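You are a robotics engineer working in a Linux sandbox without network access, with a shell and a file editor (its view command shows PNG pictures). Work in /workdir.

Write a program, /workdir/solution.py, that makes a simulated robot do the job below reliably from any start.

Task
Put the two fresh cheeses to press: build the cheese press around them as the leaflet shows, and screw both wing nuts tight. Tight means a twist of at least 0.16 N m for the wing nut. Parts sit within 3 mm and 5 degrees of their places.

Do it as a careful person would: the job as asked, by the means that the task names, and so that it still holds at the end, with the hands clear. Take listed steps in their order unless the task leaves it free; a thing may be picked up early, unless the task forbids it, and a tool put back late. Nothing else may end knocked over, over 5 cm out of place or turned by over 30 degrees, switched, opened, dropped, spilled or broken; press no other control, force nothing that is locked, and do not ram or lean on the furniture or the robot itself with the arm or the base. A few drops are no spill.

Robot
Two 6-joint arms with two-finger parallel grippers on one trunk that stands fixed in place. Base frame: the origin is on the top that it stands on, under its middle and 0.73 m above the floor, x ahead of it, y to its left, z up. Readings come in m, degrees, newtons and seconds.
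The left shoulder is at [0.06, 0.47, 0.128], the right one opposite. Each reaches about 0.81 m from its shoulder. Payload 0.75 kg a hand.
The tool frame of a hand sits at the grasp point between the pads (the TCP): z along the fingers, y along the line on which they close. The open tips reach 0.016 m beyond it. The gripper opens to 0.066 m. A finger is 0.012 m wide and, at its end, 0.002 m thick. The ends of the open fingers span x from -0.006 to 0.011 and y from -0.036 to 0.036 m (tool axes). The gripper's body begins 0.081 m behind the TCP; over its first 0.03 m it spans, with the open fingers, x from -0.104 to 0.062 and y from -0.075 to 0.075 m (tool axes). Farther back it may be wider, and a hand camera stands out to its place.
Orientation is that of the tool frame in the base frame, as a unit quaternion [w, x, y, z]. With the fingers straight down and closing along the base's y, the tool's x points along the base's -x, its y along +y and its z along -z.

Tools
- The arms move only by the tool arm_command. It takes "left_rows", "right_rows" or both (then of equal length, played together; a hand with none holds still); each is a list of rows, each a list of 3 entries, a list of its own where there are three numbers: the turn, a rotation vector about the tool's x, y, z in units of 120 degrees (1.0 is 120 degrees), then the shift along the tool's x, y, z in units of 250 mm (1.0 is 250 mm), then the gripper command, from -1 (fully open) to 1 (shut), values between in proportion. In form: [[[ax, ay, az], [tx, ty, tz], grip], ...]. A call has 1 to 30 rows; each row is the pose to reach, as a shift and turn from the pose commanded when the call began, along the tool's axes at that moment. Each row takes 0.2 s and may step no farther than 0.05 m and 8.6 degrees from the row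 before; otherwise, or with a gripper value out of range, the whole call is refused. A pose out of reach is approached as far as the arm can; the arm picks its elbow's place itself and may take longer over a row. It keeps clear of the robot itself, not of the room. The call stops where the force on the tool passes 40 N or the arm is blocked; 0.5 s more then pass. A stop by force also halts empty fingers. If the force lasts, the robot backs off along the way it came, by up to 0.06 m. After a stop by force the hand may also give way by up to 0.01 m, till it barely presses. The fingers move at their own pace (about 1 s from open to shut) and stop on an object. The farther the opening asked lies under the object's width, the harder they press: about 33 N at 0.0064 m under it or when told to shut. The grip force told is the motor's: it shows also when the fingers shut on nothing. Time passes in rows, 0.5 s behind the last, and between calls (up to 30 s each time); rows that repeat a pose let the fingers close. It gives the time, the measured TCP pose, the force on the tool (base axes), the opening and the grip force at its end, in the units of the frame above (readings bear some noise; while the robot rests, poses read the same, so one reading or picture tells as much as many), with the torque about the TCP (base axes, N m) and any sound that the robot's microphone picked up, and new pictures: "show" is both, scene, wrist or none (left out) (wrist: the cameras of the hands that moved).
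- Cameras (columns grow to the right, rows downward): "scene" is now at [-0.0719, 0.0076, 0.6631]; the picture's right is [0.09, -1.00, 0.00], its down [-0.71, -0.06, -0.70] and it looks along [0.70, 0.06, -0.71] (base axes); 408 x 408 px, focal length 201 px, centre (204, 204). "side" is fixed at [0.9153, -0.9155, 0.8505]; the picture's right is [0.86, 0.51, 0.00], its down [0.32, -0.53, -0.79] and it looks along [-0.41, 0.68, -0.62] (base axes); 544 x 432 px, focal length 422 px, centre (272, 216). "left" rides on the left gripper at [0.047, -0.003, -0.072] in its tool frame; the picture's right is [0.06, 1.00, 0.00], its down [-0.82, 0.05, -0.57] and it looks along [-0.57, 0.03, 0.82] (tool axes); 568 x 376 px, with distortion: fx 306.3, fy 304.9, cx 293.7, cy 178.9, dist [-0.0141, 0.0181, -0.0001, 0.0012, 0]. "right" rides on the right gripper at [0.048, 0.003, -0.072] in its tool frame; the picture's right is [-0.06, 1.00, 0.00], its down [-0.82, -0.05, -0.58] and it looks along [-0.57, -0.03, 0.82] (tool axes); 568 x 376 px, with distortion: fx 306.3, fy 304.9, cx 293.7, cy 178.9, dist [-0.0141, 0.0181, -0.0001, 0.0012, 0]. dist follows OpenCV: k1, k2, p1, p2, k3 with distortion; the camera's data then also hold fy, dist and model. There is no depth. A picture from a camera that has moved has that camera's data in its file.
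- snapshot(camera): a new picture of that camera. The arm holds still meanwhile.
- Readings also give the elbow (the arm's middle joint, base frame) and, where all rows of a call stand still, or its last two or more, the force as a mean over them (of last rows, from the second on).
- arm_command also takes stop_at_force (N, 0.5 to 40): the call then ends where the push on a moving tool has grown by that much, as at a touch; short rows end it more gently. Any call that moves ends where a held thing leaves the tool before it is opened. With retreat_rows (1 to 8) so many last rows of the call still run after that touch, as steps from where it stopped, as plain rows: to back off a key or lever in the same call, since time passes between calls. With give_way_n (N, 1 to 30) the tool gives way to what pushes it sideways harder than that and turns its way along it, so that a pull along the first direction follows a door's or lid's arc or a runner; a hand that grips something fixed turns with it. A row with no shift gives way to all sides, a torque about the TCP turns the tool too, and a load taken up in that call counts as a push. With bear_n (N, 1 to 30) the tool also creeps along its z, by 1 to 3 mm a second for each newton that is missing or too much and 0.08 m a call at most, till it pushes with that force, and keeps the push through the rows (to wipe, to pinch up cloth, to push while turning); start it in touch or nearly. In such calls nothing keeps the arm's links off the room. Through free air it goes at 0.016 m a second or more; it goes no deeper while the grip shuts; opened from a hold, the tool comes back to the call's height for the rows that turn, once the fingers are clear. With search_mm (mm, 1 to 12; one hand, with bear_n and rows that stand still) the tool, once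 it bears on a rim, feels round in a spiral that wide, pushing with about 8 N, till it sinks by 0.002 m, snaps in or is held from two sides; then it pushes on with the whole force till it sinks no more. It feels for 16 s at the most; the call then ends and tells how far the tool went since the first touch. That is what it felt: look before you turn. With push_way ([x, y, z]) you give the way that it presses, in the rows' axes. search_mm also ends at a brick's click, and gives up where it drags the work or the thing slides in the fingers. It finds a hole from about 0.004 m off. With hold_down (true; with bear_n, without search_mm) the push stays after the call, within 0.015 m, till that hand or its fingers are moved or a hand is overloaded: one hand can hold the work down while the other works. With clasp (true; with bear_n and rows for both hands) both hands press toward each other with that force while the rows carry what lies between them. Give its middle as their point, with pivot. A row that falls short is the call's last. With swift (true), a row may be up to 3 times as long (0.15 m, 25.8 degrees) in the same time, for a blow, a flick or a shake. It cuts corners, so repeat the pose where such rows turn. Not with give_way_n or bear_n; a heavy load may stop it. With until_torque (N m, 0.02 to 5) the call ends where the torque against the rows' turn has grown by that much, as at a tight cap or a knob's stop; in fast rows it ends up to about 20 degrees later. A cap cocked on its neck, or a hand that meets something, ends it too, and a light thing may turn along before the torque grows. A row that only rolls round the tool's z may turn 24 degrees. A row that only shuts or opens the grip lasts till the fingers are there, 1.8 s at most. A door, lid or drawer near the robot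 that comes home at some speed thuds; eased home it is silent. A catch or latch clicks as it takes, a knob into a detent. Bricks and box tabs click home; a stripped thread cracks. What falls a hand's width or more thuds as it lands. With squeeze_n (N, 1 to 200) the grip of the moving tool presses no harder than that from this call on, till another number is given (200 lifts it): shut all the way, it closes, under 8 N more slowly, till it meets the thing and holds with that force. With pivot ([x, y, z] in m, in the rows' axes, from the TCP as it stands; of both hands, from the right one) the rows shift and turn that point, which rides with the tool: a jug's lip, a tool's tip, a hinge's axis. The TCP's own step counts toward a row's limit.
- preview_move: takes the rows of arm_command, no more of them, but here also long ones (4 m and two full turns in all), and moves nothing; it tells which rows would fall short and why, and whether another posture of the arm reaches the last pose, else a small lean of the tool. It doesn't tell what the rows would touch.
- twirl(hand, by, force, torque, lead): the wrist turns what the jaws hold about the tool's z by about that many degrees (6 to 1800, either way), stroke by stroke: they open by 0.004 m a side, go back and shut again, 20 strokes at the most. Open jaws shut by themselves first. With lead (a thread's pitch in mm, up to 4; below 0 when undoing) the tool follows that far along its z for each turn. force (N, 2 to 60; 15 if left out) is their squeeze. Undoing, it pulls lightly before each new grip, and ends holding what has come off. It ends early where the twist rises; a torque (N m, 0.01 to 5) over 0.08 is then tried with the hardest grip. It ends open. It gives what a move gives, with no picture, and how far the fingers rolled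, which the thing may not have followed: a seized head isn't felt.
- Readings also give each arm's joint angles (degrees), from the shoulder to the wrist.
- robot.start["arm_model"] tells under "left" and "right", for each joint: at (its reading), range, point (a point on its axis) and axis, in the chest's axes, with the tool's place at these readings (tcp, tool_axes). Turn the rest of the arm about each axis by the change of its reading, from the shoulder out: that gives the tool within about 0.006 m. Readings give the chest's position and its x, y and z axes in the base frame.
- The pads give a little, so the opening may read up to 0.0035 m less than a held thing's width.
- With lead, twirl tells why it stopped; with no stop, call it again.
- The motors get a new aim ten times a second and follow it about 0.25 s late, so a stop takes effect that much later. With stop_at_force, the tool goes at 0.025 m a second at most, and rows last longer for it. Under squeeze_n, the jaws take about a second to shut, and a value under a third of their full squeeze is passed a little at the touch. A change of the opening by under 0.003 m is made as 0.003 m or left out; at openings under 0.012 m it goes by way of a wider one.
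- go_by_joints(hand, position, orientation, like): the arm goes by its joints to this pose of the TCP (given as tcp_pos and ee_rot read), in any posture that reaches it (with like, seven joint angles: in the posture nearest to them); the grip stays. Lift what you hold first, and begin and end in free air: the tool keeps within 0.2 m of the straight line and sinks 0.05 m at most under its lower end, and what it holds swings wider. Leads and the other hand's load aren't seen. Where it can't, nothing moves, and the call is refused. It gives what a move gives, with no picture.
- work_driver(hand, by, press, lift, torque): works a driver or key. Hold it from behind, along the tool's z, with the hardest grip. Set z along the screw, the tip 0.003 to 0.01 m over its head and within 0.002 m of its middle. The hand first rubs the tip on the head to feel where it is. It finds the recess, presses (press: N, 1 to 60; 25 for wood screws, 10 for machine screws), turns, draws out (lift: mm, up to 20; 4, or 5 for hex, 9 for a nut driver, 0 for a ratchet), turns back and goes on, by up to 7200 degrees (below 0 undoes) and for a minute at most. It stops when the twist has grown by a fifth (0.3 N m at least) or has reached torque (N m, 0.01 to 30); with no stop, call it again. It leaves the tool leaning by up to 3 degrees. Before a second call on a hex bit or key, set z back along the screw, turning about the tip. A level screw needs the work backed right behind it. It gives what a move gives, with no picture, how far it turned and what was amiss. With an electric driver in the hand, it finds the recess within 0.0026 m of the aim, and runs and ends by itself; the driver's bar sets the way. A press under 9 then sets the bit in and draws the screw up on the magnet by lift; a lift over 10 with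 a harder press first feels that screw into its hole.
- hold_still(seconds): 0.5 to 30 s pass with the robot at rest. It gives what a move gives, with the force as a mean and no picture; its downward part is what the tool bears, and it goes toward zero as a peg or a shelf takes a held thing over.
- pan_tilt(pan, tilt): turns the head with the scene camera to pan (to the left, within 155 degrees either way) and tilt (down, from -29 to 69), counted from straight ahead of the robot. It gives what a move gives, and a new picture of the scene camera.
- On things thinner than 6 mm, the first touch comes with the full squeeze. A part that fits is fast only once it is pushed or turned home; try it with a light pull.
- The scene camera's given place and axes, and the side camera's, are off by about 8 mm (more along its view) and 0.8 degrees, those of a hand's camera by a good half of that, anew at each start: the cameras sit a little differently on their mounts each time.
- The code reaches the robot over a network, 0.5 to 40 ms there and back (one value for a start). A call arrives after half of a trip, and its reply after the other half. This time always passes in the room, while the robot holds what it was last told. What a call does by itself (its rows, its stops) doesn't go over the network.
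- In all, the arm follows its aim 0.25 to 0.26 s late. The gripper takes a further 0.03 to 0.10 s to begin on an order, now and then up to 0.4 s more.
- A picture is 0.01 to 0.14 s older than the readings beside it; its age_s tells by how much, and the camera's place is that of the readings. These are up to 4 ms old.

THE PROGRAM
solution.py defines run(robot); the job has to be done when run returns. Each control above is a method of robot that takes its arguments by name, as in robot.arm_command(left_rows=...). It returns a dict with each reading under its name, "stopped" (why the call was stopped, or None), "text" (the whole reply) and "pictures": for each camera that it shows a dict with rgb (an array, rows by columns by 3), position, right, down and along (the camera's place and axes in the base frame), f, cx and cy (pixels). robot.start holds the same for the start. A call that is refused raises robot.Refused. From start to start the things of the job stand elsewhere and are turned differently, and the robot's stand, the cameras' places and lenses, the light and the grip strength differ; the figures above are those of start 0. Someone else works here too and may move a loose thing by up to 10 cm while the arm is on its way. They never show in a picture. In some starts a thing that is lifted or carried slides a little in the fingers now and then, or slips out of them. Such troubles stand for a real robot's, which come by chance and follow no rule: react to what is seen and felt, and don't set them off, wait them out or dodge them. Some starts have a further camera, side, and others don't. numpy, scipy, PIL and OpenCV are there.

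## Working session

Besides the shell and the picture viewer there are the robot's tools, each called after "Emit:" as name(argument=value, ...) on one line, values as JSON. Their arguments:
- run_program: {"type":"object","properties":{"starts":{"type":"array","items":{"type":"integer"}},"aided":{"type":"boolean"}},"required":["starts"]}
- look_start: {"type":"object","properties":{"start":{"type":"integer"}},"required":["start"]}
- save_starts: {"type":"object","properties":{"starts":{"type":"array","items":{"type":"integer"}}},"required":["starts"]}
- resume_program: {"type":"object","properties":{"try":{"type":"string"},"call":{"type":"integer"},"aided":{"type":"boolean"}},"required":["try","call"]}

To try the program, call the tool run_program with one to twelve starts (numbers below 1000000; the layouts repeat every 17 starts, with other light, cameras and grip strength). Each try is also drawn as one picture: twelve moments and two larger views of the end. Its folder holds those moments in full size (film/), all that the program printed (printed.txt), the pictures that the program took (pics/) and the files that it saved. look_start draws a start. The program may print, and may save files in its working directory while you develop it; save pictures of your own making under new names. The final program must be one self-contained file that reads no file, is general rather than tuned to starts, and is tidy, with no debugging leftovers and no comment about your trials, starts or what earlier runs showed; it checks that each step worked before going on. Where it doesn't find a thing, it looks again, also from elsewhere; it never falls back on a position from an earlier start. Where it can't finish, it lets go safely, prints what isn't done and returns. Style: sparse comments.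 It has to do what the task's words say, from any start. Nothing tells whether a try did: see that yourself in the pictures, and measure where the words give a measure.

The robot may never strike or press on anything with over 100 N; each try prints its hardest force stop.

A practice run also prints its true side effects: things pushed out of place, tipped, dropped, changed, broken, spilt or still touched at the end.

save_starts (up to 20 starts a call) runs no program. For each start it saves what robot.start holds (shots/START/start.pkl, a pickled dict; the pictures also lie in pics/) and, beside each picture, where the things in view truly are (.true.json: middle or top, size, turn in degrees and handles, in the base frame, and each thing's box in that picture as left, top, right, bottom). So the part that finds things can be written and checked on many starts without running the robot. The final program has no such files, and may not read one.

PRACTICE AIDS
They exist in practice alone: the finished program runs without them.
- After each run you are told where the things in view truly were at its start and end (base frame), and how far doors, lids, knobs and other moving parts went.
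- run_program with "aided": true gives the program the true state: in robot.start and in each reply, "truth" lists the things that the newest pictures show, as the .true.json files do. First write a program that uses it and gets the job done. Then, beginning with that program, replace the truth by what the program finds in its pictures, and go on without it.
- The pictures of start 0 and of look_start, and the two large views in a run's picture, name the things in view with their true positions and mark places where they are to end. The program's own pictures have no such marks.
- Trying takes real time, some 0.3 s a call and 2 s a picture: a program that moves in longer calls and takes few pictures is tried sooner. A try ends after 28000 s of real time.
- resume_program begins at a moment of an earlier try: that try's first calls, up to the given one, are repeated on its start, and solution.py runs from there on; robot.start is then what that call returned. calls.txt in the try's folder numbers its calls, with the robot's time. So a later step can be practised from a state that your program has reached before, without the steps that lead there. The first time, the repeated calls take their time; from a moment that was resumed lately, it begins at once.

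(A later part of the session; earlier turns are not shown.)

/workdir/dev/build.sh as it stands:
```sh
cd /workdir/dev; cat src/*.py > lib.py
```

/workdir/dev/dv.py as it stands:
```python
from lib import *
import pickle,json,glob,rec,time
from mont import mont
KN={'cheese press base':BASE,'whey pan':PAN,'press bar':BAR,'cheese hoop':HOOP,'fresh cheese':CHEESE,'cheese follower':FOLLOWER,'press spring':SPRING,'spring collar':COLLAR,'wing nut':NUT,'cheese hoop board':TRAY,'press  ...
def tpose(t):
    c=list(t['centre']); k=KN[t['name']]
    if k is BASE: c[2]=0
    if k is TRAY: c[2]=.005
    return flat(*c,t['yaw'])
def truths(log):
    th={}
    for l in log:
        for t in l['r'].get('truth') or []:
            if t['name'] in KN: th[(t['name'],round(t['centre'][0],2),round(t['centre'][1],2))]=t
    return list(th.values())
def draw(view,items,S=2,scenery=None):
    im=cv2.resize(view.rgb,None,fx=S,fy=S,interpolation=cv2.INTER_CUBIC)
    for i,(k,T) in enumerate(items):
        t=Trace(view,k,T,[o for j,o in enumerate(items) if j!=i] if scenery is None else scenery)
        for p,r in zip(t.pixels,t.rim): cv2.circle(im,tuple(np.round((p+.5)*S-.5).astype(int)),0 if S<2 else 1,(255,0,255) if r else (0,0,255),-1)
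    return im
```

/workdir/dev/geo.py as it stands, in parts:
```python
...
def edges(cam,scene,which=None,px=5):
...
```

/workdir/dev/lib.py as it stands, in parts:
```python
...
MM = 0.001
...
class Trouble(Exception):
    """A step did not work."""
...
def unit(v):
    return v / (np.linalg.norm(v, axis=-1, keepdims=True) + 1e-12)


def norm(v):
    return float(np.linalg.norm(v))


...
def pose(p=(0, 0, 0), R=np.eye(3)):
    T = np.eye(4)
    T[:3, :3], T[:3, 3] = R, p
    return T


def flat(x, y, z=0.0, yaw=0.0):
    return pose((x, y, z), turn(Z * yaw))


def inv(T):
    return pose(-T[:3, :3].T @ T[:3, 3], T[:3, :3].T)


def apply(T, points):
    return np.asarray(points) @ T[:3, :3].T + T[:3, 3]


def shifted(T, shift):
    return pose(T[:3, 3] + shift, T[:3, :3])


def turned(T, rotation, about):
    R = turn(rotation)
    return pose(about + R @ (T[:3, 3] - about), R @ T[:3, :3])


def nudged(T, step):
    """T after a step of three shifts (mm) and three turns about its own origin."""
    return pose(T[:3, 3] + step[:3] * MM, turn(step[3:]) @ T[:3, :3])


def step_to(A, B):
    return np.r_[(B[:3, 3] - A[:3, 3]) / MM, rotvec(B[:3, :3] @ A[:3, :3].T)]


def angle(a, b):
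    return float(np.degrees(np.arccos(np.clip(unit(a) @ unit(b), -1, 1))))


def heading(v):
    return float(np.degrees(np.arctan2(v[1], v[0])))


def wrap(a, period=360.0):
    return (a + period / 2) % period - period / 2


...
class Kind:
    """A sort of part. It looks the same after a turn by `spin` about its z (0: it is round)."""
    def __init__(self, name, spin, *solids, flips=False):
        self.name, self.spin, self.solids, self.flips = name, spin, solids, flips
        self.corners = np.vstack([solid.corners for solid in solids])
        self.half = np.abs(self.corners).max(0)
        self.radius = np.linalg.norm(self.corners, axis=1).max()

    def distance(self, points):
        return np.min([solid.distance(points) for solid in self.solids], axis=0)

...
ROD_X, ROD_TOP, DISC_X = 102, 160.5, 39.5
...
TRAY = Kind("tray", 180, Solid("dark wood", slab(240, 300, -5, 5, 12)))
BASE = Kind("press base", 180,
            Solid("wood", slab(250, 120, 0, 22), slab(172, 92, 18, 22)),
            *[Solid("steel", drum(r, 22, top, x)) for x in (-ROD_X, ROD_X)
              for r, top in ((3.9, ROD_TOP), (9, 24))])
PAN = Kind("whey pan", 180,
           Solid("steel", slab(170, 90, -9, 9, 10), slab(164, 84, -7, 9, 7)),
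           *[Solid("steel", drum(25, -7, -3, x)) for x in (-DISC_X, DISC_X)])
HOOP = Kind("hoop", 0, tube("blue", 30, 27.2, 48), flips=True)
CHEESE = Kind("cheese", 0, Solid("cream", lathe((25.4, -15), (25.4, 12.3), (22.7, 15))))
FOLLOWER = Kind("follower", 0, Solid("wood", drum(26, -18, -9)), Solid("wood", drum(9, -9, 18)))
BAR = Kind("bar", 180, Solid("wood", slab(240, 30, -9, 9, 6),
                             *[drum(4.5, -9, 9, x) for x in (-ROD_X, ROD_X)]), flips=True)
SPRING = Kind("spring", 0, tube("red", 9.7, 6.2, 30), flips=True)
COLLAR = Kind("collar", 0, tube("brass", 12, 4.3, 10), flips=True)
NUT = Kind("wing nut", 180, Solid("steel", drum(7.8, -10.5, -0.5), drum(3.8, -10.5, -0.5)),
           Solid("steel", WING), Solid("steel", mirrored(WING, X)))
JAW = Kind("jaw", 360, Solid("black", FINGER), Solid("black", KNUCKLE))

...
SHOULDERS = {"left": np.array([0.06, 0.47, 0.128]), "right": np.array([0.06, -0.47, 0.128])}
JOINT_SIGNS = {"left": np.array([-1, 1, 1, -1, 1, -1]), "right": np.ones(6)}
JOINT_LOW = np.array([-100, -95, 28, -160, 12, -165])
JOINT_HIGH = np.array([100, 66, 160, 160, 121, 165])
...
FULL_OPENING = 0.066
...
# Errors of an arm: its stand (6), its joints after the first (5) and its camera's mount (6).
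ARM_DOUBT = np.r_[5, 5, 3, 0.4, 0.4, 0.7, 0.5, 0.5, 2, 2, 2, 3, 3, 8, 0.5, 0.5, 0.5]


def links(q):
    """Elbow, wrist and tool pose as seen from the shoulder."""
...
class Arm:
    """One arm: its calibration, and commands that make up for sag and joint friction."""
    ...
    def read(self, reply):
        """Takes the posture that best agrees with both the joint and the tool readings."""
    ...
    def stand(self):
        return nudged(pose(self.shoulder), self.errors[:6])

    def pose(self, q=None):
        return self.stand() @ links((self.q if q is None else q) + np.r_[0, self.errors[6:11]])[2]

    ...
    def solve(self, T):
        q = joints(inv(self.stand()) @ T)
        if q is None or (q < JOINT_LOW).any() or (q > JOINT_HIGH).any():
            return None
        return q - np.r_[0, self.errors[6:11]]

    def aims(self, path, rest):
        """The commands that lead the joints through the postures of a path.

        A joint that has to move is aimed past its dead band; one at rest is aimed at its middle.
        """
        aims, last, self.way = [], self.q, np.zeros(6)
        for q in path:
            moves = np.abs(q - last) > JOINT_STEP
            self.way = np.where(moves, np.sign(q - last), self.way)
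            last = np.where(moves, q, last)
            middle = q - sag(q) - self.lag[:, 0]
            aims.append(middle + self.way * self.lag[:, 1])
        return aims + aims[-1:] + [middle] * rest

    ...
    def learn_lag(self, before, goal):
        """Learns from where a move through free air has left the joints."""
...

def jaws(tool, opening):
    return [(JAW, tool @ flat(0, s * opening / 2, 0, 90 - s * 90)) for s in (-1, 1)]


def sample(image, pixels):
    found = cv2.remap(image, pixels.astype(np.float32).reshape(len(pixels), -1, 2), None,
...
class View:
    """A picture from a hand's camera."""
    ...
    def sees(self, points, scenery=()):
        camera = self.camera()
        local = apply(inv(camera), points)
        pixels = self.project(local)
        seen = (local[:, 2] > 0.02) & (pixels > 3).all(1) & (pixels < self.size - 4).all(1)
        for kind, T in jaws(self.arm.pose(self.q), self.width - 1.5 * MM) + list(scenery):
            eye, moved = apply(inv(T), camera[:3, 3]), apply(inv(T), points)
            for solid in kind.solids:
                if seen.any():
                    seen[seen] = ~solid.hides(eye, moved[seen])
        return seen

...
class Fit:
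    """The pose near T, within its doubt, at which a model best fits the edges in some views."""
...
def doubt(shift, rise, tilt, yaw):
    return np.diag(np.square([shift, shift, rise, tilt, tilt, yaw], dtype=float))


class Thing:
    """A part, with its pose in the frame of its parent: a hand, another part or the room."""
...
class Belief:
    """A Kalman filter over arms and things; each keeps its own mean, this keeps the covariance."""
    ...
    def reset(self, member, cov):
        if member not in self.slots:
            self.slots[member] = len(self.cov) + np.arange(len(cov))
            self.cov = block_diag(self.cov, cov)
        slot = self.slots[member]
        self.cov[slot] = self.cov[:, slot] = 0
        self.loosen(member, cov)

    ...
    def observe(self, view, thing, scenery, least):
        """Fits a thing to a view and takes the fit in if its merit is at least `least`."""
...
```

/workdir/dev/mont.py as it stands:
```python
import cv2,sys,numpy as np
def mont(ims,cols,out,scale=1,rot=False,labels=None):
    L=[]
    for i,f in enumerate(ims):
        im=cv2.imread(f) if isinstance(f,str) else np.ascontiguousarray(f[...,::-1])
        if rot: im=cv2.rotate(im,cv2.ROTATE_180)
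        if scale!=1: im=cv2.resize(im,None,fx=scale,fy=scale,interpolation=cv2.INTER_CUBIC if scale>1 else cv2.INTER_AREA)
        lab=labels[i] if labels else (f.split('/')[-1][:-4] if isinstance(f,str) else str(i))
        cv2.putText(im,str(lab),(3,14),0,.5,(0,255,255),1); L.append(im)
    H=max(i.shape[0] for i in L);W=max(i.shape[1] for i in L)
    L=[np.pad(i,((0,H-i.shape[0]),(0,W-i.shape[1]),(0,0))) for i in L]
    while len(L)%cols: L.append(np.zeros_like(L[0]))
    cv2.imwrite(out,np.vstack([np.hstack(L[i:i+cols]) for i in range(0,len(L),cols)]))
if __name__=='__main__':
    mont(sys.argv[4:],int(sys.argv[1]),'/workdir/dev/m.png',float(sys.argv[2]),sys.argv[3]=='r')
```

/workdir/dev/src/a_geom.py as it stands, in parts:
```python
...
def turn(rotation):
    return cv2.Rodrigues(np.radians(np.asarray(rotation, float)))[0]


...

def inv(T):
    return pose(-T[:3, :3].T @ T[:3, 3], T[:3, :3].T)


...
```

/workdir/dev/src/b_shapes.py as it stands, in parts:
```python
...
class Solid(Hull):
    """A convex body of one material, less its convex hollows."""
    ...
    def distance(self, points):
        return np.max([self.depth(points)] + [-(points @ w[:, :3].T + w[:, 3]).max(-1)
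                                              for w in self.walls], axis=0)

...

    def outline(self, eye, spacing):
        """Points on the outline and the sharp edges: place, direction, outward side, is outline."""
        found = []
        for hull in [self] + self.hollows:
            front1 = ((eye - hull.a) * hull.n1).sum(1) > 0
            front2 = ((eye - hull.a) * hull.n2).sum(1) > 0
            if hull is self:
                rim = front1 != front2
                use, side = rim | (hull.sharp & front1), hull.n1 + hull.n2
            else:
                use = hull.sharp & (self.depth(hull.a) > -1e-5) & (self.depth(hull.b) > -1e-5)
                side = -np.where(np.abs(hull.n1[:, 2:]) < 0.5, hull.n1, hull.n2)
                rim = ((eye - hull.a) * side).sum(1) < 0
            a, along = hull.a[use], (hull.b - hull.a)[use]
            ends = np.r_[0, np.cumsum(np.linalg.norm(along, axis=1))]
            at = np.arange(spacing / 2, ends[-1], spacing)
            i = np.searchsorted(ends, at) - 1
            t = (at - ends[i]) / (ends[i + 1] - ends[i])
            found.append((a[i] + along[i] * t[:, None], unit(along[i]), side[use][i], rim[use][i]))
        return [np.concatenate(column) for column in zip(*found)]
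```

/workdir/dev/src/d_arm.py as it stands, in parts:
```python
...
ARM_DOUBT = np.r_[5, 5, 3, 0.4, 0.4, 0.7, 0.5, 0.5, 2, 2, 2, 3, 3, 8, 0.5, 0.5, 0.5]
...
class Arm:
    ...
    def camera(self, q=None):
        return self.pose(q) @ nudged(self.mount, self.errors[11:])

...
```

View /workdir/dev/m.png

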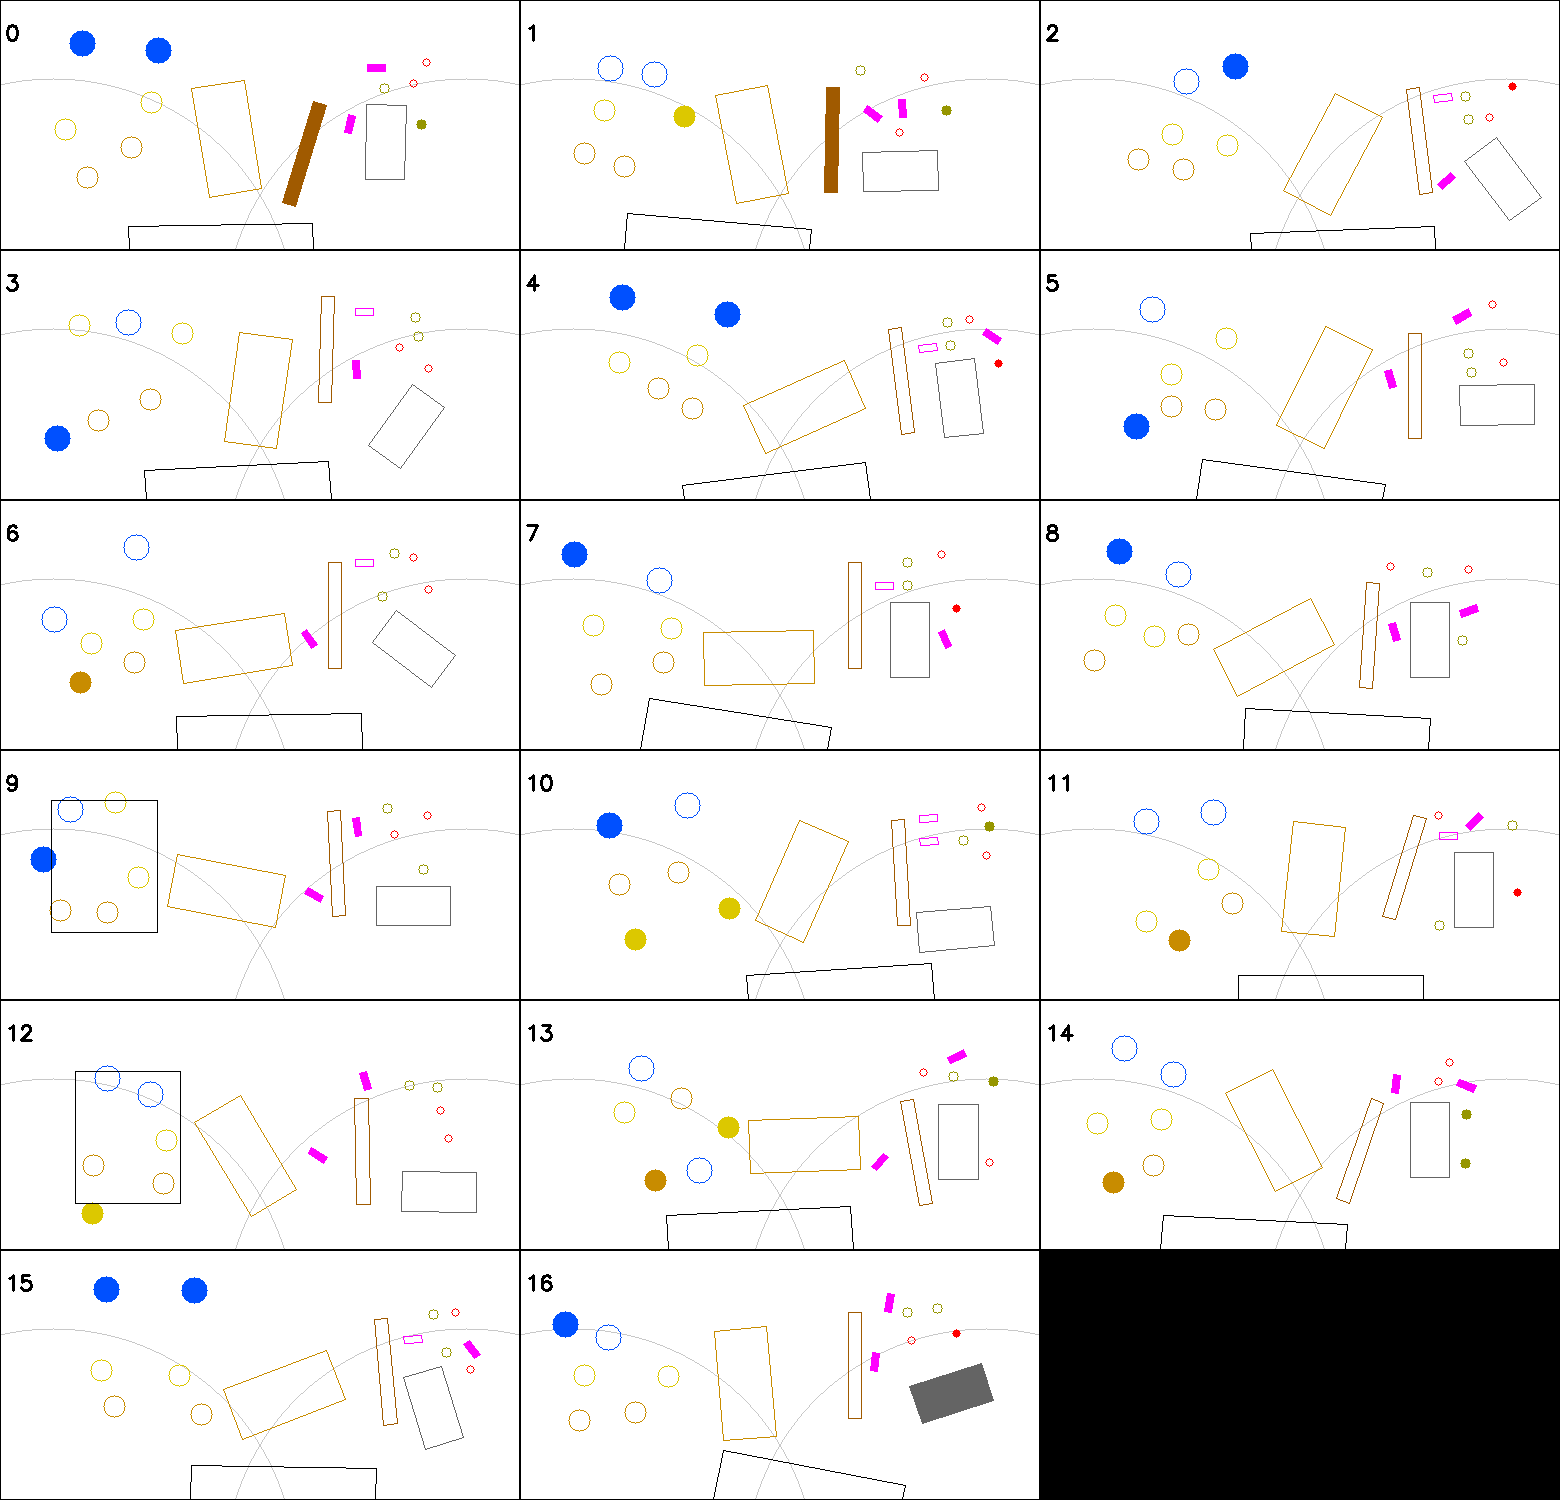

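```bash
cd /workdir/dev; python - <<'E'
import re
p='src/d_arm.py'; s=open(p).read()
s=s.replace("ARM_DOUBT = np.r_[5, 5, 3, 0.4, 0.4, 0.7, 0.5, 0.5, 2, 2, 2, 3, 3, 8, 0.5, 0.5, 0.5]\n",
'''ARM_DOUBT = np.r_[5, 5, 3, 0.4, 0.4, 0.7, 0.5, 0.5, 2, 2, 2, 5, 3, 8, 0.5, 0.5, 0.5]
TIP = 16 * MM


def balls(radius, xs, ys, zs):
    return np.array([(x, y, z, radius) for x, y, z in product(xs, ys, zs)]) * MM


FINGER_BALLS = np.vstack([balls(r, np.linspace(-x, x, 3), [r], [z]) for r, x, z in (
    (1.2, 5, 15), (2.2, 6.5, 9), (3.4, 8, 2), (5, 10, -8), (7, 12, -20), (10, 15, -36),
    (13, 18, -58))])
PALM_BALLS = np.vstack([balls(16, (-11, 11), range(-62, 63, 20), [-92]),
                        balls(26, (-30, -58, -86), [0], [-118]),
                        balls(16, [54], (-12, 12), [-85]), balls(22, [40], [0], [-112]),
                        balls(36, [0], [0], (-130, -165))])


def moved_balls(T, these):
    return np.c_[apply(T, these[:, :3]), these[:, 3]]


def jaw_poses(tool, opening):
    return [tool @ flat(0, s * opening / 2, 0, 90 - s * 90) for s in (-1, 1)]
''')
s=s.replace('''    def aims(self, path, rest):''','''    def reach(self, T):
        """The posture for a tool pose, with the tool leant outwards if it has to be."""
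        axis = unit(np.cross(T[:3, 3] - self.shoulder, Z))
        for lean in np.arange(0, 8, 0.25) ** 2:
            q = self.solve(turned(T, axis * lean, T[:3, 3]))
            if q is not None:
                return q
        raise Trouble("a place is out of reach")

    def limb(self, q):
        """Balls that cover the hand without its fingers, and the forearm."""
        elbow, wrist, tool = links(q + np.r_[0, self.errors[6:11]])
        forearm = np.c_[np.linspace(wrist, elbow, 7), np.full(7, 0.045)]
        return moved_balls(self.stand(), np.vstack([moved_balls(tool, PALM_BALLS), forearm]))

    def aims(self, path, rest):''')
open(p,'w').write(s)
p='src/e_view.py'; s=open(p).read()
s=s.replace('''def jaws(tool, opening):
    return [(JAW, tool @ flat(0, s * opening / 2, 0, 90 - s * 90)) for s in (-1, 1)]


''','')
s=s.replace('''        for kind, T in jaws(self.arm.pose(self.q), self.width - 1.5 * MM) + list(scenery):
''','''        jaws = [(JAW, T) for T in jaw_poses(self.arm.pose(self.q), self.width - 1.5 * MM)]
        for kind, T in jaws + list(scenery):
''')
open(p,'w').write(s)
p='src/b_shapes.py'; s=open(p).read()
s=s.replace('''    def outline(self, eye, spacing):''','''    def frame(self, spacing):
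        """Points along the sharp edges."""
        points = np.vstack([np.linspace(a, b, int(norm(b - a) / spacing) + 2)
                            for a, b in zip(self.a[self.sharp], self.b[self.sharp])] + [self.corners])
        return points[np.unique(np.rint(points / spacing), axis=0, return_index=True)[1]]

    def outline(self, eye, spacing):''')
open(p,'w').write(s)
p='src/c_kinds.py'; s=open(p).read()
s=s.replace('''        self.radius = np.linalg.norm(self.corners, axis=1).max()
''','''        self.radius = np.linalg.norm(self.corners, axis=1).max()
        frame = np.vstack([solid.frame(max(self.radius / 12, 5 * MM)) for solid in solids])
        self.balls = np.c_[frame, np.zeros(len(frame))]
''')
s=s.replace('''JAW = Kind(''','''LEAFLET = Kind("leaflet", 360, Solid("white", np.array(
    [(x, y, z) for y in (-360, 360) for x, z in ((0, 0), (-205, 270), (-260, 270), (-260, 0))]) * MM))
JAW = Kind(''')
open(p,'w').write(s)
p='src/a_geom.py'; s=open(p).read()
s=s.replace('''def angle(a, b):''','''def between(A, B):
    """Poses along the straight way from A to B."""
    step = step_to(A, B)
    count = int(np.abs(step).max() / 10) + 1
    return [nudged(A, step * k / count) for k in range(1, count + 1)]


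def angle(a, b):''')
open(p,'w').write(s)
E
cat > src/g_motion.py <<'E'
# ---------------------------------------------------------------- moving

FAST, SLOW, CREEP = 36, 12, 4  # mm in a row
FAR = 0.03


def through(*postures):
    return np.vstack([postures[0]] + [np.linspace(a, b, int(norm((b - a) * [2, 2, 2, 1, 1, 0.5]) / 3) + 2)[1:]
                                      for a, b in zip(postures, postures[1:])])


def strides(path):
    """The lengths of a path's steps in mm; a turn of the tool by a degree counts as five."""
    tools = [links(q)[2] for q in path]
    steps = np.array([step_to(A, B) for A, B in zip(tools, tools[1:])])
    return np.maximum(np.linalg.norm(steps[:, :3], axis=1), 5 * np.linalg.norm(steps[:, 3:], axis=1))


def apart(these, those):
    return (np.linalg.norm(these[..., None, :3] - those[:, :3], axis=-1)
            - these[..., None, 3] - those[:, 3]).min(-1)


class Robot:
    """Moves the arms among the things that are believed to be there."""

    def __init__(self, controls):
        self.controls, self.things = controls, []
        self.arms = self.left, self.right = [Arm(side, controls.start) for side in SHOULDERS]

    def other(self, arm):
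        return self.right if arm is self.left else self.left

    def held(self, arm):
        return [thing for thing in self.things if thing.parent is arm]

    def call(self, control, moving, **arguments):
        try:
            reply = getattr(self.controls, control)(**arguments)
        except self.controls.Refused as refusal:
            reply = self.controls.hold_still(seconds=0.5)
            reply["stopped"] = f"a move was refused ({refusal})"
        for arm in self.arms:
            arm.read(reply)
            if reply["stopped"] and arm in moving:
                arm.aim = arm.q
        return reply

    def jump(self, arm, q):
        """Goes to a posture by the joints, after which the commanded pose is known for certain."""
        T = shifted(links(q)[2], arm.shoulder)
        arm.aim = q
        self.call("go_by_joints", [arm], hand=arm.side, position=T[:3, 3].tolist(),
                  orientation=np.roll(Rotation.from_matrix(T[:3, :3]).as_quat(), 1).tolist(),
                  like=np.insert(q * JOINT_SIGNS[arm.side], 2, 0).tolist())

    def send(self, aims, show="none", **options):
        count = max(len(these) for these in aims.values())
        size = int(np.ceil(count / np.ceil(count / 24)))
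        for first in range(0, count, size):
            rows = {arm.side + "_rows": arm.rows(these[first:first + size])
                    for arm, these in aims.items()}
            reply = self.call("arm_command", aims, show=show if first + size >= count else "none",
                              **rows, **options)
            if reply["stopped"]:
                raise Trouble(reply["stopped"])
        return reply

    def follow(self, paths, pace, free=True, show="none"):
        """Plays paths of equal length together; `free` tells that nothing will be touched."""
        paths = {arm: np.vstack([arm.q, path]) for arm, path in paths.items()}
        along = np.r_[0, np.cumsum(np.max([strides(path) for path in paths.values()], axis=0) + 1e-6)]
        count = int(along[-1] / pace) + 3
        speeds = np.minimum(np.minimum(np.arange(count), np.arange(count)[::-1]) + 1, 3)
        at = np.cumsum(speeds) / speeds.sum() * along[-1]
        reply = self.send({arm: arm.aims(np.array([np.interp(at, along, q) for q in path.T]).T, free)
                           for arm, path in paths.items()}, show)
        for arm, path in paths.items():
            if free:
                arm.learn_lag(path[0], path[-1])
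        return reply

    def slide(self, arm, T, pace=SLOW, **options):
        """Takes the tool along a straight line."""
        return self.follow({arm: [arm.reach(P) for P in between(arm.pose(), T)]}, pace, **options)

    def settle(self, arm, T, within):
        """Comes to rest at T, trying again while friction leaves the tool too far off."""
        for attempt in range(6):
            miss = step_to(arm.pose(), T)
            if max(norm(miss[:2]), abs(miss[2]) / 2, norm(miss[3:])) < within * (1 + attempt / 6):
                break
            self.slide(arm, T)

    def set_jaws(self, arms, opening, squeeze=200):
        for arm in arms:
            arm.opening = opening
        return self.send({arm: [arm.aim] * 3 for arm in arms}, squeeze_n=squeeze)

    def gaps(self, these, skip=()):
        """How far each ball is from the table and from the things, up to FAR."""
        points, gap = these[..., :3], these[..., 2].copy()
        for thing in self.things:
            if thing not in skip:
                local = apply(inv(thing.pose()), points)
                near = (np.abs(local) - thing.kind.half).max(-1) < these[..., 3] + FAR
                if near.any():
                    gap[near] = np.minimum(gap[near], thing.kind.distance(local[near]))
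        return np.minimum(gap - these[..., 3], FAR)

    def room(self, arm, path, opening, target=None):
        """The arm's clearance at each posture. Its fingers may touch the target."""
        held, tools = self.held(arm), [arm.pose(q) for q in path]
        ends = [moved_balls(T, FINGER_BALLS) for T in jaw_poses(np.eye(4), opening)]
        ends = np.vstack(ends + [moved_balls(t.local, t.kind.balls) for t in held if t is not target])
        return np.minimum(self.gaps(np.array([arm.limb(q) for q in path]), held).min(1) - 4 * MM,
                          self.gaps(np.array([moved_balls(T, ends) for T in tools]), held + [target]).min(1))

    def route(self, arm, goal):
        """A path to a posture that keeps clear of everything, the other arm included."""
        other, draws = self.other(arm), np.random.default_rng(0)
        detours = [np.outer([a, b], [0, -1, 0, 0, 0, 0]) for a, b in sorted(
            product((0, 6, 14, 26), repeat=2), key=sum)]
        detours += list(draws.normal([0, -15, 0, 0, 0, 0], [10, 12, 15, 15, 15, 25], (60, 2, 6)))
        for first, second in detours:
            path = through(arm.q, *np.clip([arm.q + first, goal + second], JOINT_LOW - 4, JOINT_HIGH + 4), goal)
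            room = np.minimum(self.room(arm, path, arm.width), apart(
                np.array([arm.limb(q) for q in path]), other.limb(other.q)).min(1) - 0.02)
            along = np.r_[0, np.cumsum(strides(path))] * MM
            ease = np.minimum(room[0] + along / 12, room[-1] + (along[-1] - along) / 12)
            if (room >= np.minimum(ease - 3 * MM, 0.02)).all():
                return path
        raise Trouble("no way is free")

    def travel(self, arm, goal, **options):
        return self.follow({arm: self.route(arm, goal)}, FAST, **options)


E
bash build.sh; python -c "
from lib import *
for k in (TRAY,BASE,PAN,HOOP,CHEESE,FOLLOWER,BAR,SPRING,COLLAR,NUT): print(k.name,len(k.balls))"; python - <<'E'
import pickle
log=pickle.load(open('/workdir/runs/007_start7/log.pkl','rb'))
print(log[0]['r'].keys()); print(log[0]['r']['truth'][:3]); print(log[3]['kind'],log[3]['r']['text'])
E
```

```text
tray 72
press base 116
whey pan 224
hoop 80
cheese 96
follower 96
bar 104
spring 32
collar 32
wing nut 38
dict_keys(['stopped', 'text', 'time', 'left_tcp_pos', 'left_ee_rot', 'left_force', 'left_moment', 'left_grip_width', 'left_finger_force', 'left_joint angles', 'left_elbow', 'right_tcp_pos', 'right_ee_rot', 'right_force', 'right_moment', 'right_grip_width', 'right_finger_force', 'right_joint angles', 'right_elbow', 'chest position', 'chest axes', 'head pan, tilt', 'truth', 'pictures', 'arm_model'])
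[{'name': 'cheese press base', 'centre': [0.429, 0.048, 0.08], 'size': [0.25, 0.12, 0.161], 'yaw': 91.0, 'tilt': 0, 'foot_top_z': [0.0, 0.161]}, {'name': 'whey pan', 'centre': [0.47, -0.295, 0.019], 'size': [0.17, 0.09, 0.018], 'yaw': -180.0, 'tilt': 0, 'foot_top_z': [0.01, 0.028]}, {'name': 'press bar', 'centre': [0.525, -0.17, 0.019], 'size': [0.24, 0.03, 0.018], 'yaw': -180.0, 'tilt': 0, 'foot_top_z': [0.01, 0.028]}]
arm_command time: 7.9
left_tcp_pos: [0.4009, 0.4486, 0.2019]
left_ee_rot: [-0.012, 0.0, 1.0, 0.002]
left_force: [1.7, -0.4, 0.6]
left_moment: [-0.02, 0.04, 0.06]
left_grip_width: 0.066
left_finger_force: 0.2
left_joint angles: [3.7, -2.3, 0.0, 97.7, -0.1, 86.0, 3.6]
left_elbow: [0.108, 0.4669, 0.43]
right_tcp_pos: [0.419, -0.2344, 0.243]
right_ee_rot: [-0.291, 0.907, -0.283, 0.114]
right_force: [2.7, 1.0, 1.1]
right_moment: [-0.01, 0.05, -0.02]
right_grip_width: 0.066
right_finger_force: 0.1
right_joint angles: [26.7, -7.5, 0.0, 103.2, 18.3, 51.9, -125.9]
right_elbow: [0.078, -0.461, 0.433]
right joints allow a turn about the tool's z of: [300.0, -50.0]
chest position: [0.0001, -0.0001, 0.1281]
chest axes: [[1.0, 0.0, 0.0], [0.0, 1.0, 0.0], [0.0, 0.0, 1.0]]
head pan, tilt: [5.4, 53.0]
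```

```bash
cd /workdir/dev; python - <<'E'
p='src/a_geom.py'; s=open(p).read()
s=s.replace('''def inv(T):''','''def pointing(p, azimuth, lean):
    """A tool pose whose fingers point down and lean towards the azimuth."""
    return pose(p, turn(Z * azimuth) @ turn(Y * (180 - lean)))


def inv(T):''')
open(p,'w').write(s)
p='src/d_arm.py'; s=open(p).read()
s=s.replace('''    def limb(self, q):''','''    def facing(self, point, azimuth, pitch, distance):
        """The tool pose whose camera looks at a point; a pitch of 0 is straight down."""
        T = pointing(point, azimuth, pitch - angle(self.mount[:3, 2], Z))
        return shifted(T, point - apply(T @ self.mount, Z * distance))

    def limb(self, q):''')
open(p,'w').write(s)
E
cat > src/h_look.py <<'E'
# ---------------------------------------------------------------- looking

# Survey views of the right arm: the point looked at, azimuth, pitch and distance.
SURVEY = [((0.48, -0.42), 0, 12, 0.31), ((0.52, -0.38), -80, 25, 0.33), ((0.60, -0.27), 15, 25, 0.31),
          ((0.50, -0.12), 40, 25, 0.33), ((0.44, -0.05), 100, 38, 0.38), ((0.40, -0.27), 150, 20, 0.32)]


class Observer(Robot):
    """Keeps the belief up to date from the hands' cameras."""

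    def __init__(self, controls):
        super().__init__(controls)
        self.belief = Belief()
        for arm in self.arms:
            self.belief.reset(arm, np.diag(ARM_DOUBT ** 2))

    def add(self, kind, T, cov):
        self.things.append(Thing(kind, T))
        self.belief.reset(self.things[-1], cov)
        return self.things[-1]

    def put(self, thing, parent, T, cov):
        """From now on the thing is believed to be at T and to move with its parent."""
        thing.parent, thing.local = parent, inv(parent.pose()) @ T if parent else T
        self.belief.reset(thing, cov)

    def scenery(self, but=None):
        return [(t.kind, t.pose()) for t in self.things if t is not but and t.kind is not LEAFLET]

    def view(self, arm, reply=None):
        reply = reply or self.send({arm: [arm.aim]}, show="wrist")
        return View(reply["pictures"][arm.side], arm)

    def study(self, view):
        """Fits all things in a view, those best known first."""
        fits = {}
        for thing in sorted(self.things, key=lambda t: -t.kind.radius):
            if thing.kind is not LEAFLET and view.sees(apply(thing.pose(), thing.kind.balls[:, :3])).mean() > 0.12:
                fits[thing] = self.belief.observe(view, thing, self.scenery(thing), 0.4)
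        return fits

    def look(self, arm, reply=None):
        return self.study(self.view(arm, reply))

    def survey_postures(self, arm):
        side = 1 if arm is self.right else -1
        return [arm.reach(arm.facing(np.array([x, side * y, 0]), side * azimuth, pitch, distance))
                for (x, y), azimuth, pitch, distance in SURVEY]

    def park(self, arm):
        self.travel(arm, np.array([0, -15, 100, 0, 90, 0]))


E
bash build.sh
cat > rec.py <<'E'
import pickle,numpy as np
np.set_printoptions(suppress=True,linewidth=200,precision=2)
class Rec:
    """logging wrapper round the robot"""
    def __init__(s,robot):
        s.robot=robot; s.start=robot.start; s.Refused=robot.Refused; s.log=[dict(kind='start',kw={},r=robot.start)]; s.tag=''
    def __getattr__(s,name):
        def call(**kw):
            r=getattr(s.robot,name)(**kw); s.log.append(dict(kind=name,kw=kw,r=r,tag=s.tag))
            extra=[l for l in r['text'].split('\n') if not l.startswith(('time','left_','right_','chest','head pan')) and 'joints allow' not in l and l!='taken']
            if extra or r['stopped']: print('   !',len(s.log)-1,r['stopped'],[e for e in extra if not r['stopped'] or r['stopped'] not in e])
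            return r
        return call
    def save(s,**k): pickle.dump(dict(log=s.log,**k),open('log.pkl','wb'))
E
cat > t17.py <<'E'
from dv import *
np.set_printoptions(suppress=True,linewidth=200,precision=3)
class C: start=pickle.load(open('../shots/7/start.pkl','rb'))
o=Observer(C)
for a in o.arms:
    for q in o.survey_postures(a): print(q.round(0),a.pose(q)[:3,3],a.camera(q)[:3,3],angle(a.camera(q)[:3,2],-Z))
o.add(LEAFLET,flat(.335,0),doubt(0,0,0,0))
t=time.time(); p=o.route(o.right,q*[1,1,1,1,1,1]); print(len(p),time.time()-t)
E
python t17.py
```

```text
[ -7.  19.  69.  -3. 115.  -8.] [0.431 0.412 0.218] [0.416 0.409 0.303] 12.122651376322162
[ -19.   27.   54.  -10.   97. -101.] [0.511 0.275 0.22 ] [0.508 0.241 0.299] 25.027241384375305
[-22.  35.  43.  -1. 112.  -7.] [0.505 0.287 0.202] [0.471 0.293 0.281] 25.027241384375305
[-39.  29.  50.   0. 111.   1.] [0.414 0.181 0.22 ] [0.386 0.2   0.299] 25.027241384375305
[-30.  22.  60.  -3.  98.  70.] [0.461 0.231 0.23 ] [0.467 0.282 0.299] 37.994830732816745
[-26.   8.  82.  13.  81. 123.] [0.467 0.318 0.219] [0.489 0.335 0.301] 20.049809308053216
[  7.  19.  69.   3. 115.   8.] [ 0.432 -0.414  0.217] [ 0.416 -0.41   0.303] 12.104036567448416
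[ 19.  26.  55.  10.  97. 101.] [ 0.509 -0.276  0.219] [ 0.507 -0.241  0.299] 25.02296841995769
[ 22.  35.  43.   1. 111.   7.] [ 0.506 -0.289  0.201] [ 0.471 -0.294  0.281] 25.022968419957675
[ 39.  29.  51.  -0. 111.  -1.] [ 0.416 -0.182  0.219] [ 0.386 -0.201  0.299] 25.022968419957675
[ 30.  22.  59.   3.  98. -70.] [ 0.463 -0.231  0.229] [ 0.468 -0.282  0.299] 37.995454265133745
[  26.    9.   82.  -13.   81. -123.] [ 0.467 -0.316  0.218] [ 0.489 -0.334  0.301] 20.042131553399894
39 0.021172046661376953
```

```bash
cd /workdir/dev; cat > src/i_handle.py <<'E'
# ---------------------------------------------------------------- handling

class Grip:
    """How a part is held: the middle of the contact, its width, how far the tips reach past it
    and how much wider the jaws open (all mm), the squeeze (N) and the possible azimuths."""

    def __init__(self, point, width, depth, play, squeeze=200, azimuths=range(0, 360, 15)):
        self.point, self.width, self.depth = np.array(point) * MM, width * MM, depth * MM
        self.opening = min((width + play) * MM, FULL_OPENING)
        self.squeeze, self.azimuths = squeeze, azimuths

    def tool(self, azimuth, lean):
        return pointing(self.point, azimuth, lean) @ pose(Z * (self.depth - TIP))


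def backed(tool, distance):
    return tool @ pose(-Z * distance)


def strain(q):
    """Grows as a posture nears the joints' limits."""
    return np.square(np.maximum(1 - np.minimum(q - JOINT_LOW, JOINT_HIGH - q) / 12, 0)).sum()


ROD_GRIPS = [Grip((x, 0, 132), 7.8, 14, 32, 25) for x in (-ROD_X, ROD_X)]


class Handler(Observer):
    def cost(self, arm, tool, opening, target, back=0.07):
        """How awkward it is to bring the tool to a pose; infinite where it cannot be done."""
        q = arm.solve(tool)
        if q is None:
            return np.inf
        way = [q] + [arm.reach(backed(tool, back * k / 3)) for k in (1, 2, 3)]
        room = self.room(arm, way, opening, target).clip(max=0.02) / MM
        if room.min() < 0.3:
            return np.inf
        return strain(q) + (angle(tool[:3, 2], -Z) / 50) ** 2 + (2 / (room + 1)).sum()

    def approach(self, arm, thing, grip, G):
        self.set_jaws([arm], grip.opening)
        self.look(arm, self.travel(arm, arm.reach(backed(thing.pose() @ G, 0.07)), show="wrist"))
        self.look(arm, self.slide(arm, backed(thing.pose() @ G, 0.035), show="wrist"))
        self.slide(arm, thing.pose() @ G)
        self.settle(arm, thing.pose() @ G, 1.5)

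    def carry_plan(self, arm, base, way):
        """The best grip on the rod that ends nearer to this arm, and the postures along the way."""
        grip = min(ROD_GRIPS, key=lambda g: norm(apply(way[-1], g.point) - arm.shoulder))
        shifts = [apply(T, grip.point) - apply(way[0], grip.point) for T in way]
        options = []
        for azimuth, lean in product(grip.azimuths, range(0, 70, 10)):
            tool = way[0] @ grip.tool(azimuth, lean)
            path = [arm.solve(shifted(tool, shift)) for shift in shifts]
            if all(q is not None for q in path):
                start = self.cost(arm, tool, grip.opening, base)
                base.local = way[-1]
                end = self.cost(arm, shifted(tool, shifts[-1]), grip.opening, base)
                base.local = way[0]
                options.append((start + end + max(map(strain, path)), azimuth, lean))
        cost, azimuth, lean = min(options, default=(np.inf, 0, 0))
        if cost == np.inf:
            raise Trouble("a rod of the base is out of reach")
        print(arm.side, cost, azimuth, lean)
        return grip, grip.tool(azimuth, lean)

    def carry(self, base, goal, lift):
        def way():
            T = base.pose()
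            return [T] + between(T, shifted(T, Z * lift)) + between(shifted(T, Z * lift), shifted(goal, Z * lift))
        plans = {arm: self.carry_plan(arm, base, way() + [goal]) for arm in self.arms}
        for arm, (grip, G) in plans.items():
            self.approach(arm, base, grip, G)
        self.set_jaws(self.arms, 0, ROD_GRIPS[0].squeeze)
        print([arm.width for arm in self.arms])
        for poses, pace in ((way() + [shifted(goal, Z * 0.012)], SLOW), ([shifted(goal, -Z * 0.002)], CREEP)):
            r = self.follow({arm: [arm.reach(pose(apply(T, grip.point), (base.pose() @ G)[:3, :3]) @ pose(Z * (grip.depth - TIP)))
                               for T in poses] for arm, (grip, G) in plans.items()}, pace, free=False, show="both")
            print([(apply(arm.pose(), Z * (TIP - grip.depth)) - apply(poses[-1], grip.point)) / MM for arm, (grip, G) in plans.items()], r['left_force'], r['right_force'])
        self.set_jaws(self.arms, ROD_GRIPS[0].opening)
        self.put(base, None, goal, doubt(4, 0.2, 0.1, 2))
        for arm in self.arms:
            self.look(arm, self.slide(arm, backed(arm.pose(), 0.07), show="wrist"))
        print(step_to(goal, base.pose()))


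E
bash build.sh
cat > aid.py <<'E'
from dv import *
from rec import Rec
def begin(robot,cls):
    R=Rec(robot); o=cls(R)
    o.add(LEAFLET,flat(.335,0),doubt(0,0,0,0))
    for a in o.arms: o.jump(a,a.q-[0,8,0,0,0,0])
    views=[]
    paths={a:o.survey_postures(a) for a in o.arms}
    for k in range(len(SURVEY)):
        r=o.follow({a:np.linspace(a.q,paths[a][k],20)[1:] for a in o.arms},FAST,show='wrist')
        views+=[o.view(a,r) for a in o.arms]
    TT=truths(R.log); late=[]
    for t in TT:
        if t['tilt']==0: o.add(KN[t['name']],tpose(t),doubt(2,.3,.1,1.5))
        else: late.append(t)
    for v in views:
        f=o.study(v); print(v.arm.side,' '.join(f'{t.kind.name[:4]}{x.merit:.2f}{"" if x.taken else "!"}' for t,x in f.items()))
    for a in o.arms: print(a.errors)
    for t in late:
        k=KN[t['name']]; best=None
        for az in range(0,360,30):
            T=pose(t['centre'],turn(turn(Z*az)@X*t['tilt'])@turn(Z*t['yaw']))
            if k is NUT and t['tilt']==90: T=pose(t['centre'],turn(Z*az)@turn(X*90))
            f=Fit(views,k,T,doubt(1,1,8,8),o.scenery())
            if best is None or f.merit>best.merit: best=f
        print('late',k.name,best.merit,angle(best.pose[:3,2],Z),t['tilt'])
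        o.add(k,best.pose,doubt(1.5,1.5,3,3))
    return R,o
def of(o,k): return [t for t in o.things if t.kind is k]
E
cat > ../solution.py <<'E'
import sys; sys.path.insert(0,'/workdir/dev')
from aid import *
def run(robot):
    R,o=begin(robot,Handler)
    try:
        base=of(o,BASE)[0]
        for a in o.arms: o.park(a)
        yaw=heading(base.pose()[:3,0]); yaw+=wrap(90-yaw,180)
        o.carry(base,flat(.415,0,0,yaw),.03)
        for a in o.arms: o.park(a)
        L,Rt=o.arms
        o.set_jaws([Rt],.03)
        for roll in (0,90,45):
            o.travel(Rt,Rt.reach(pointing([.42,-.1,.27],50,30)@flat(0,0,0,roll)))
            p=apply(Rt.pose(),[0,0,-.04])
            for az,pitch,d in ((-50,80,.2),(-90,70,.17)):
                try: R.tag='finger'; o.travel(L,L.reach(L.facing(p,az,pitch,d)),show='wrist'); R.tag=''
                except Trouble as e: print(e)
    finally:
        R.save(errors={a.side:a.errors for a in o.arms})
E
```

```text
(no output)
```

Emit:
run_program(starts=[11], aided=true)

```text
start 11: the program crashed; ended at 88 s after 32 calls; force stops 0; side effects: cp base is still touched; press leaflet is still touched; picture: runs/012_start11/film.png
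truly, at the start (base frame, m): cheese press base middle [0.494, -0.031, 0.08], turned 174.0 degrees; whey pan middle [0.47, -0.395, 0.019], turned -180.0 degrees; press bar middle [0.521, -0.238, 0.019], turned -17.0 degrees; cheese hoop middle [0.646, 0.196, 0.034], turned 128.0 degrees; fresh cheese middle [0.516, 0.207, 0.025], turned 137.0 degrees; cheese follower middle [0.44, 0.153, 0.028], turned 167.0 degrees; press spring middle [0.639, -0.314, 0.025], turned -145.0 degrees; spring collar middle [0.616, -0.484, 0.005], turned -43.0 degrees; cheese hoop middle [0.626, 0.35, 0.034], turned -5.0 degrees; fresh cheese middle [0.399, 0.35, 0.025], turned -180.0 degrees; cheese follower middle [0.355, 0.273, 0.024], turned -1.0 degrees; press spring middle [0.465, -0.495, 0.009], turned 0.0 degrees; spring collar middle [0.39, -0.316, 0.015], turned 119.0 degrees; wing nut middle [0.626, -0.397, 0.018], turned 135.0 degrees; wing nut middle [0.593, -0.338, 0.021], turned 90.0 degrees; leaflet middle [0.179, -0.071, 0.133], turned 90.0 degrees
truly, at the end (base frame, m): cheese press base middle [0.36, -0.089, 0.104], turned 155.0 degrees; whey pan middle [0.47, -0.395, 0.019], turned -180.0 degrees; press bar middle [0.521, -0.238, 0.019], turned -17.0 degrees; cheese hoop middle [0.646, 0.196, 0.034], turned 128.0 degrees; fresh cheese middle [0.516, 0.207, 0.025], turned 137.0 degrees; cheese follower middle [0.44, 0.153, 0.028], turned 167.0 degrees; press spring middle [0.639, -0.314, 0.025], turned -145.0 degrees; spring collar middle [0.616, -0.484, 0.005], turned -43.0 degrees; cheese hoop middle [0.626, 0.35, 0.034], turned -5.0 degrees; fresh cheese middle [0.399, 0.35, 0.025], turned -180.0 degrees; cheese follower middle [0.355, 0.273, 0.024],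 turned -1.0 degrees; press spring middle [0.465, -0.495, 0.009], turned 0.0 degrees; spring collar middle [0.39, -0.316, 0.015], turned 119.0 degrees; wing nut middle [0.626, -0.397, 0.018], turned 135.0 degrees; wing nut middle [0.593, -0.338, 0.021], turned 90.0 degrees; cheese hoop board middle [0.523, 0.252, 0.005], turned 97.0 degrees
left tray0.62 hoop0.45 foll0.37! chee0.43
right tray0.77 bar0.78 whey0.83 wing0.63 spri0.80 coll0.82 coll0.95
left tray0.51 hoop0.72 hoop0.08! chee0.85 chee0.01!
right tray0.82 bar0.99 whey0.77 wing0.55 coll0.89 coll0.87
left tray0.59 hoop0.56 hoop0.22! foll0.35! chee0.52
right tray0.88 bar0.94 whey0.79 wing0.57 spri0.76 coll0.95
left pres0.72! tray0.42 hoop0.04! foll0.57! chee0.09!
right pres0.74 tray0.50 tray0.68 bar0.88 whey0.79 hoop0.97 wing0.68
left pres0.26! tray0.44 tray0.53 bar0.85! whey0.46 hoop0.25! foll0.50 chee0.29! wing0.40 spri0.00! coll0.00! coll0.41
right pres0.68 tray0.92 tray0.64 bar0.94 hoop0.83 hoop0.71 foll0.12! chee0.11! chee0.58
left tray0.24! hoop0.81 foll0.31! chee0.90 chee0.10!
right pres0.69 tray0.84 bar0.99 whey0.78 coll0.75
[-4.81 13.01  2.9   0.92 -0.06 -1.34 -0.08  0.77 -1.09 -1.14 -4.12 -3.6   3.98  0.73  0.9  -0.29 -0.54]
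[-8.2   3.61  0.18 -0.28  0.25  0.21 -0.23 -0.31 -1.63 -1.83 -0.22 -2.5   2.98 -4.67 -0.07  0.32 -0.05]
late follower 0.20849876774438952 23.490571788982137 17
late spring 0.6247632965073203 93.43553273686786 90
late wing nut 0.6397888046541733 91.42655431728357 90
left 1.0817416901673835 120 20
right 2.1795019380239626 225 40
[0.0, 0.0053]
[array([ 3.91,  5.6 , -6.48]), array([ 37.37, -25.03,  21.18])] [-0.3, -0.5, 1.1] [19.9, -2.7, 11.8]
Traceback (most recent call last):
  File "solution.py", line 9, in run
    o.carry(base,flat(.415,0,0,yaw),.03)
    ~~~~~~~^^^^^^^^^^^^^^^^^^^^^^^^^^^^^
  File "/workdir/dev/lib.py", line 956, in carry
    r = self.follow({arm: [arm.reach(pose(apply(T, grip.point), (base.pose() @ G)[:3, :3]) @ pose(Z * (grip.depth - TIP)))
  File "/workdir/dev/lib.py", line 764, in follow
    reply = self.send({arm: arm.aims(np.array([np.interp(at, along, q) for q in path.T]).T, free)
  File "/workdir/dev/lib.py", line 754, in send
    raise Trouble(reply["stopped"])
lib.Trouble: a move was refused (row 1 steps farther than a row can; nothing moved)
```

```bash
cd /workdir/dev; cat > t18.py <<'E'
from dv import *
np.set_printoptions(suppress=True,linewidth=200,precision=2)
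D=pickle.load(open('../runs/012_start11/log.pkl','rb')); log=D['log']
print(pickle.load(open('err11.pkl','rb')))
arms={h:Arm(h,log[0]['r']) for h in SHOULDERS}
items=[(KN[t['name']],tpose(t)) for t in truths(log) if t['tilt']==0]
ims=[]
for l in log[1:9]:
    for h,a in arms.items():
        if h in l['r']['pictures']:
            a.read(l['r']); ims.append(draw(View(l['r']['pictures'][h],a),items,1))
mont(ims[::2]+ims[1::2],3,'m.png')
E
python t18.py
```

```text
{'left': array([-0.96,  0.51, -1.05, -0.01,  0.36,  0.09, -0.29, -0.21, -0.33,  0.08, -1.31, -8.6 ,  1.23, 14.77, -0.15, -0.1 , -0.48]), 'right': array([-8.49,  1.86,  0.36, -0.05,  0.16,  0.46,  0.21, -0.61, -1.77, -1.62, -0.22, -2.55,  2.98, -4.49, -0.07,  0.31,  0.05])}
```

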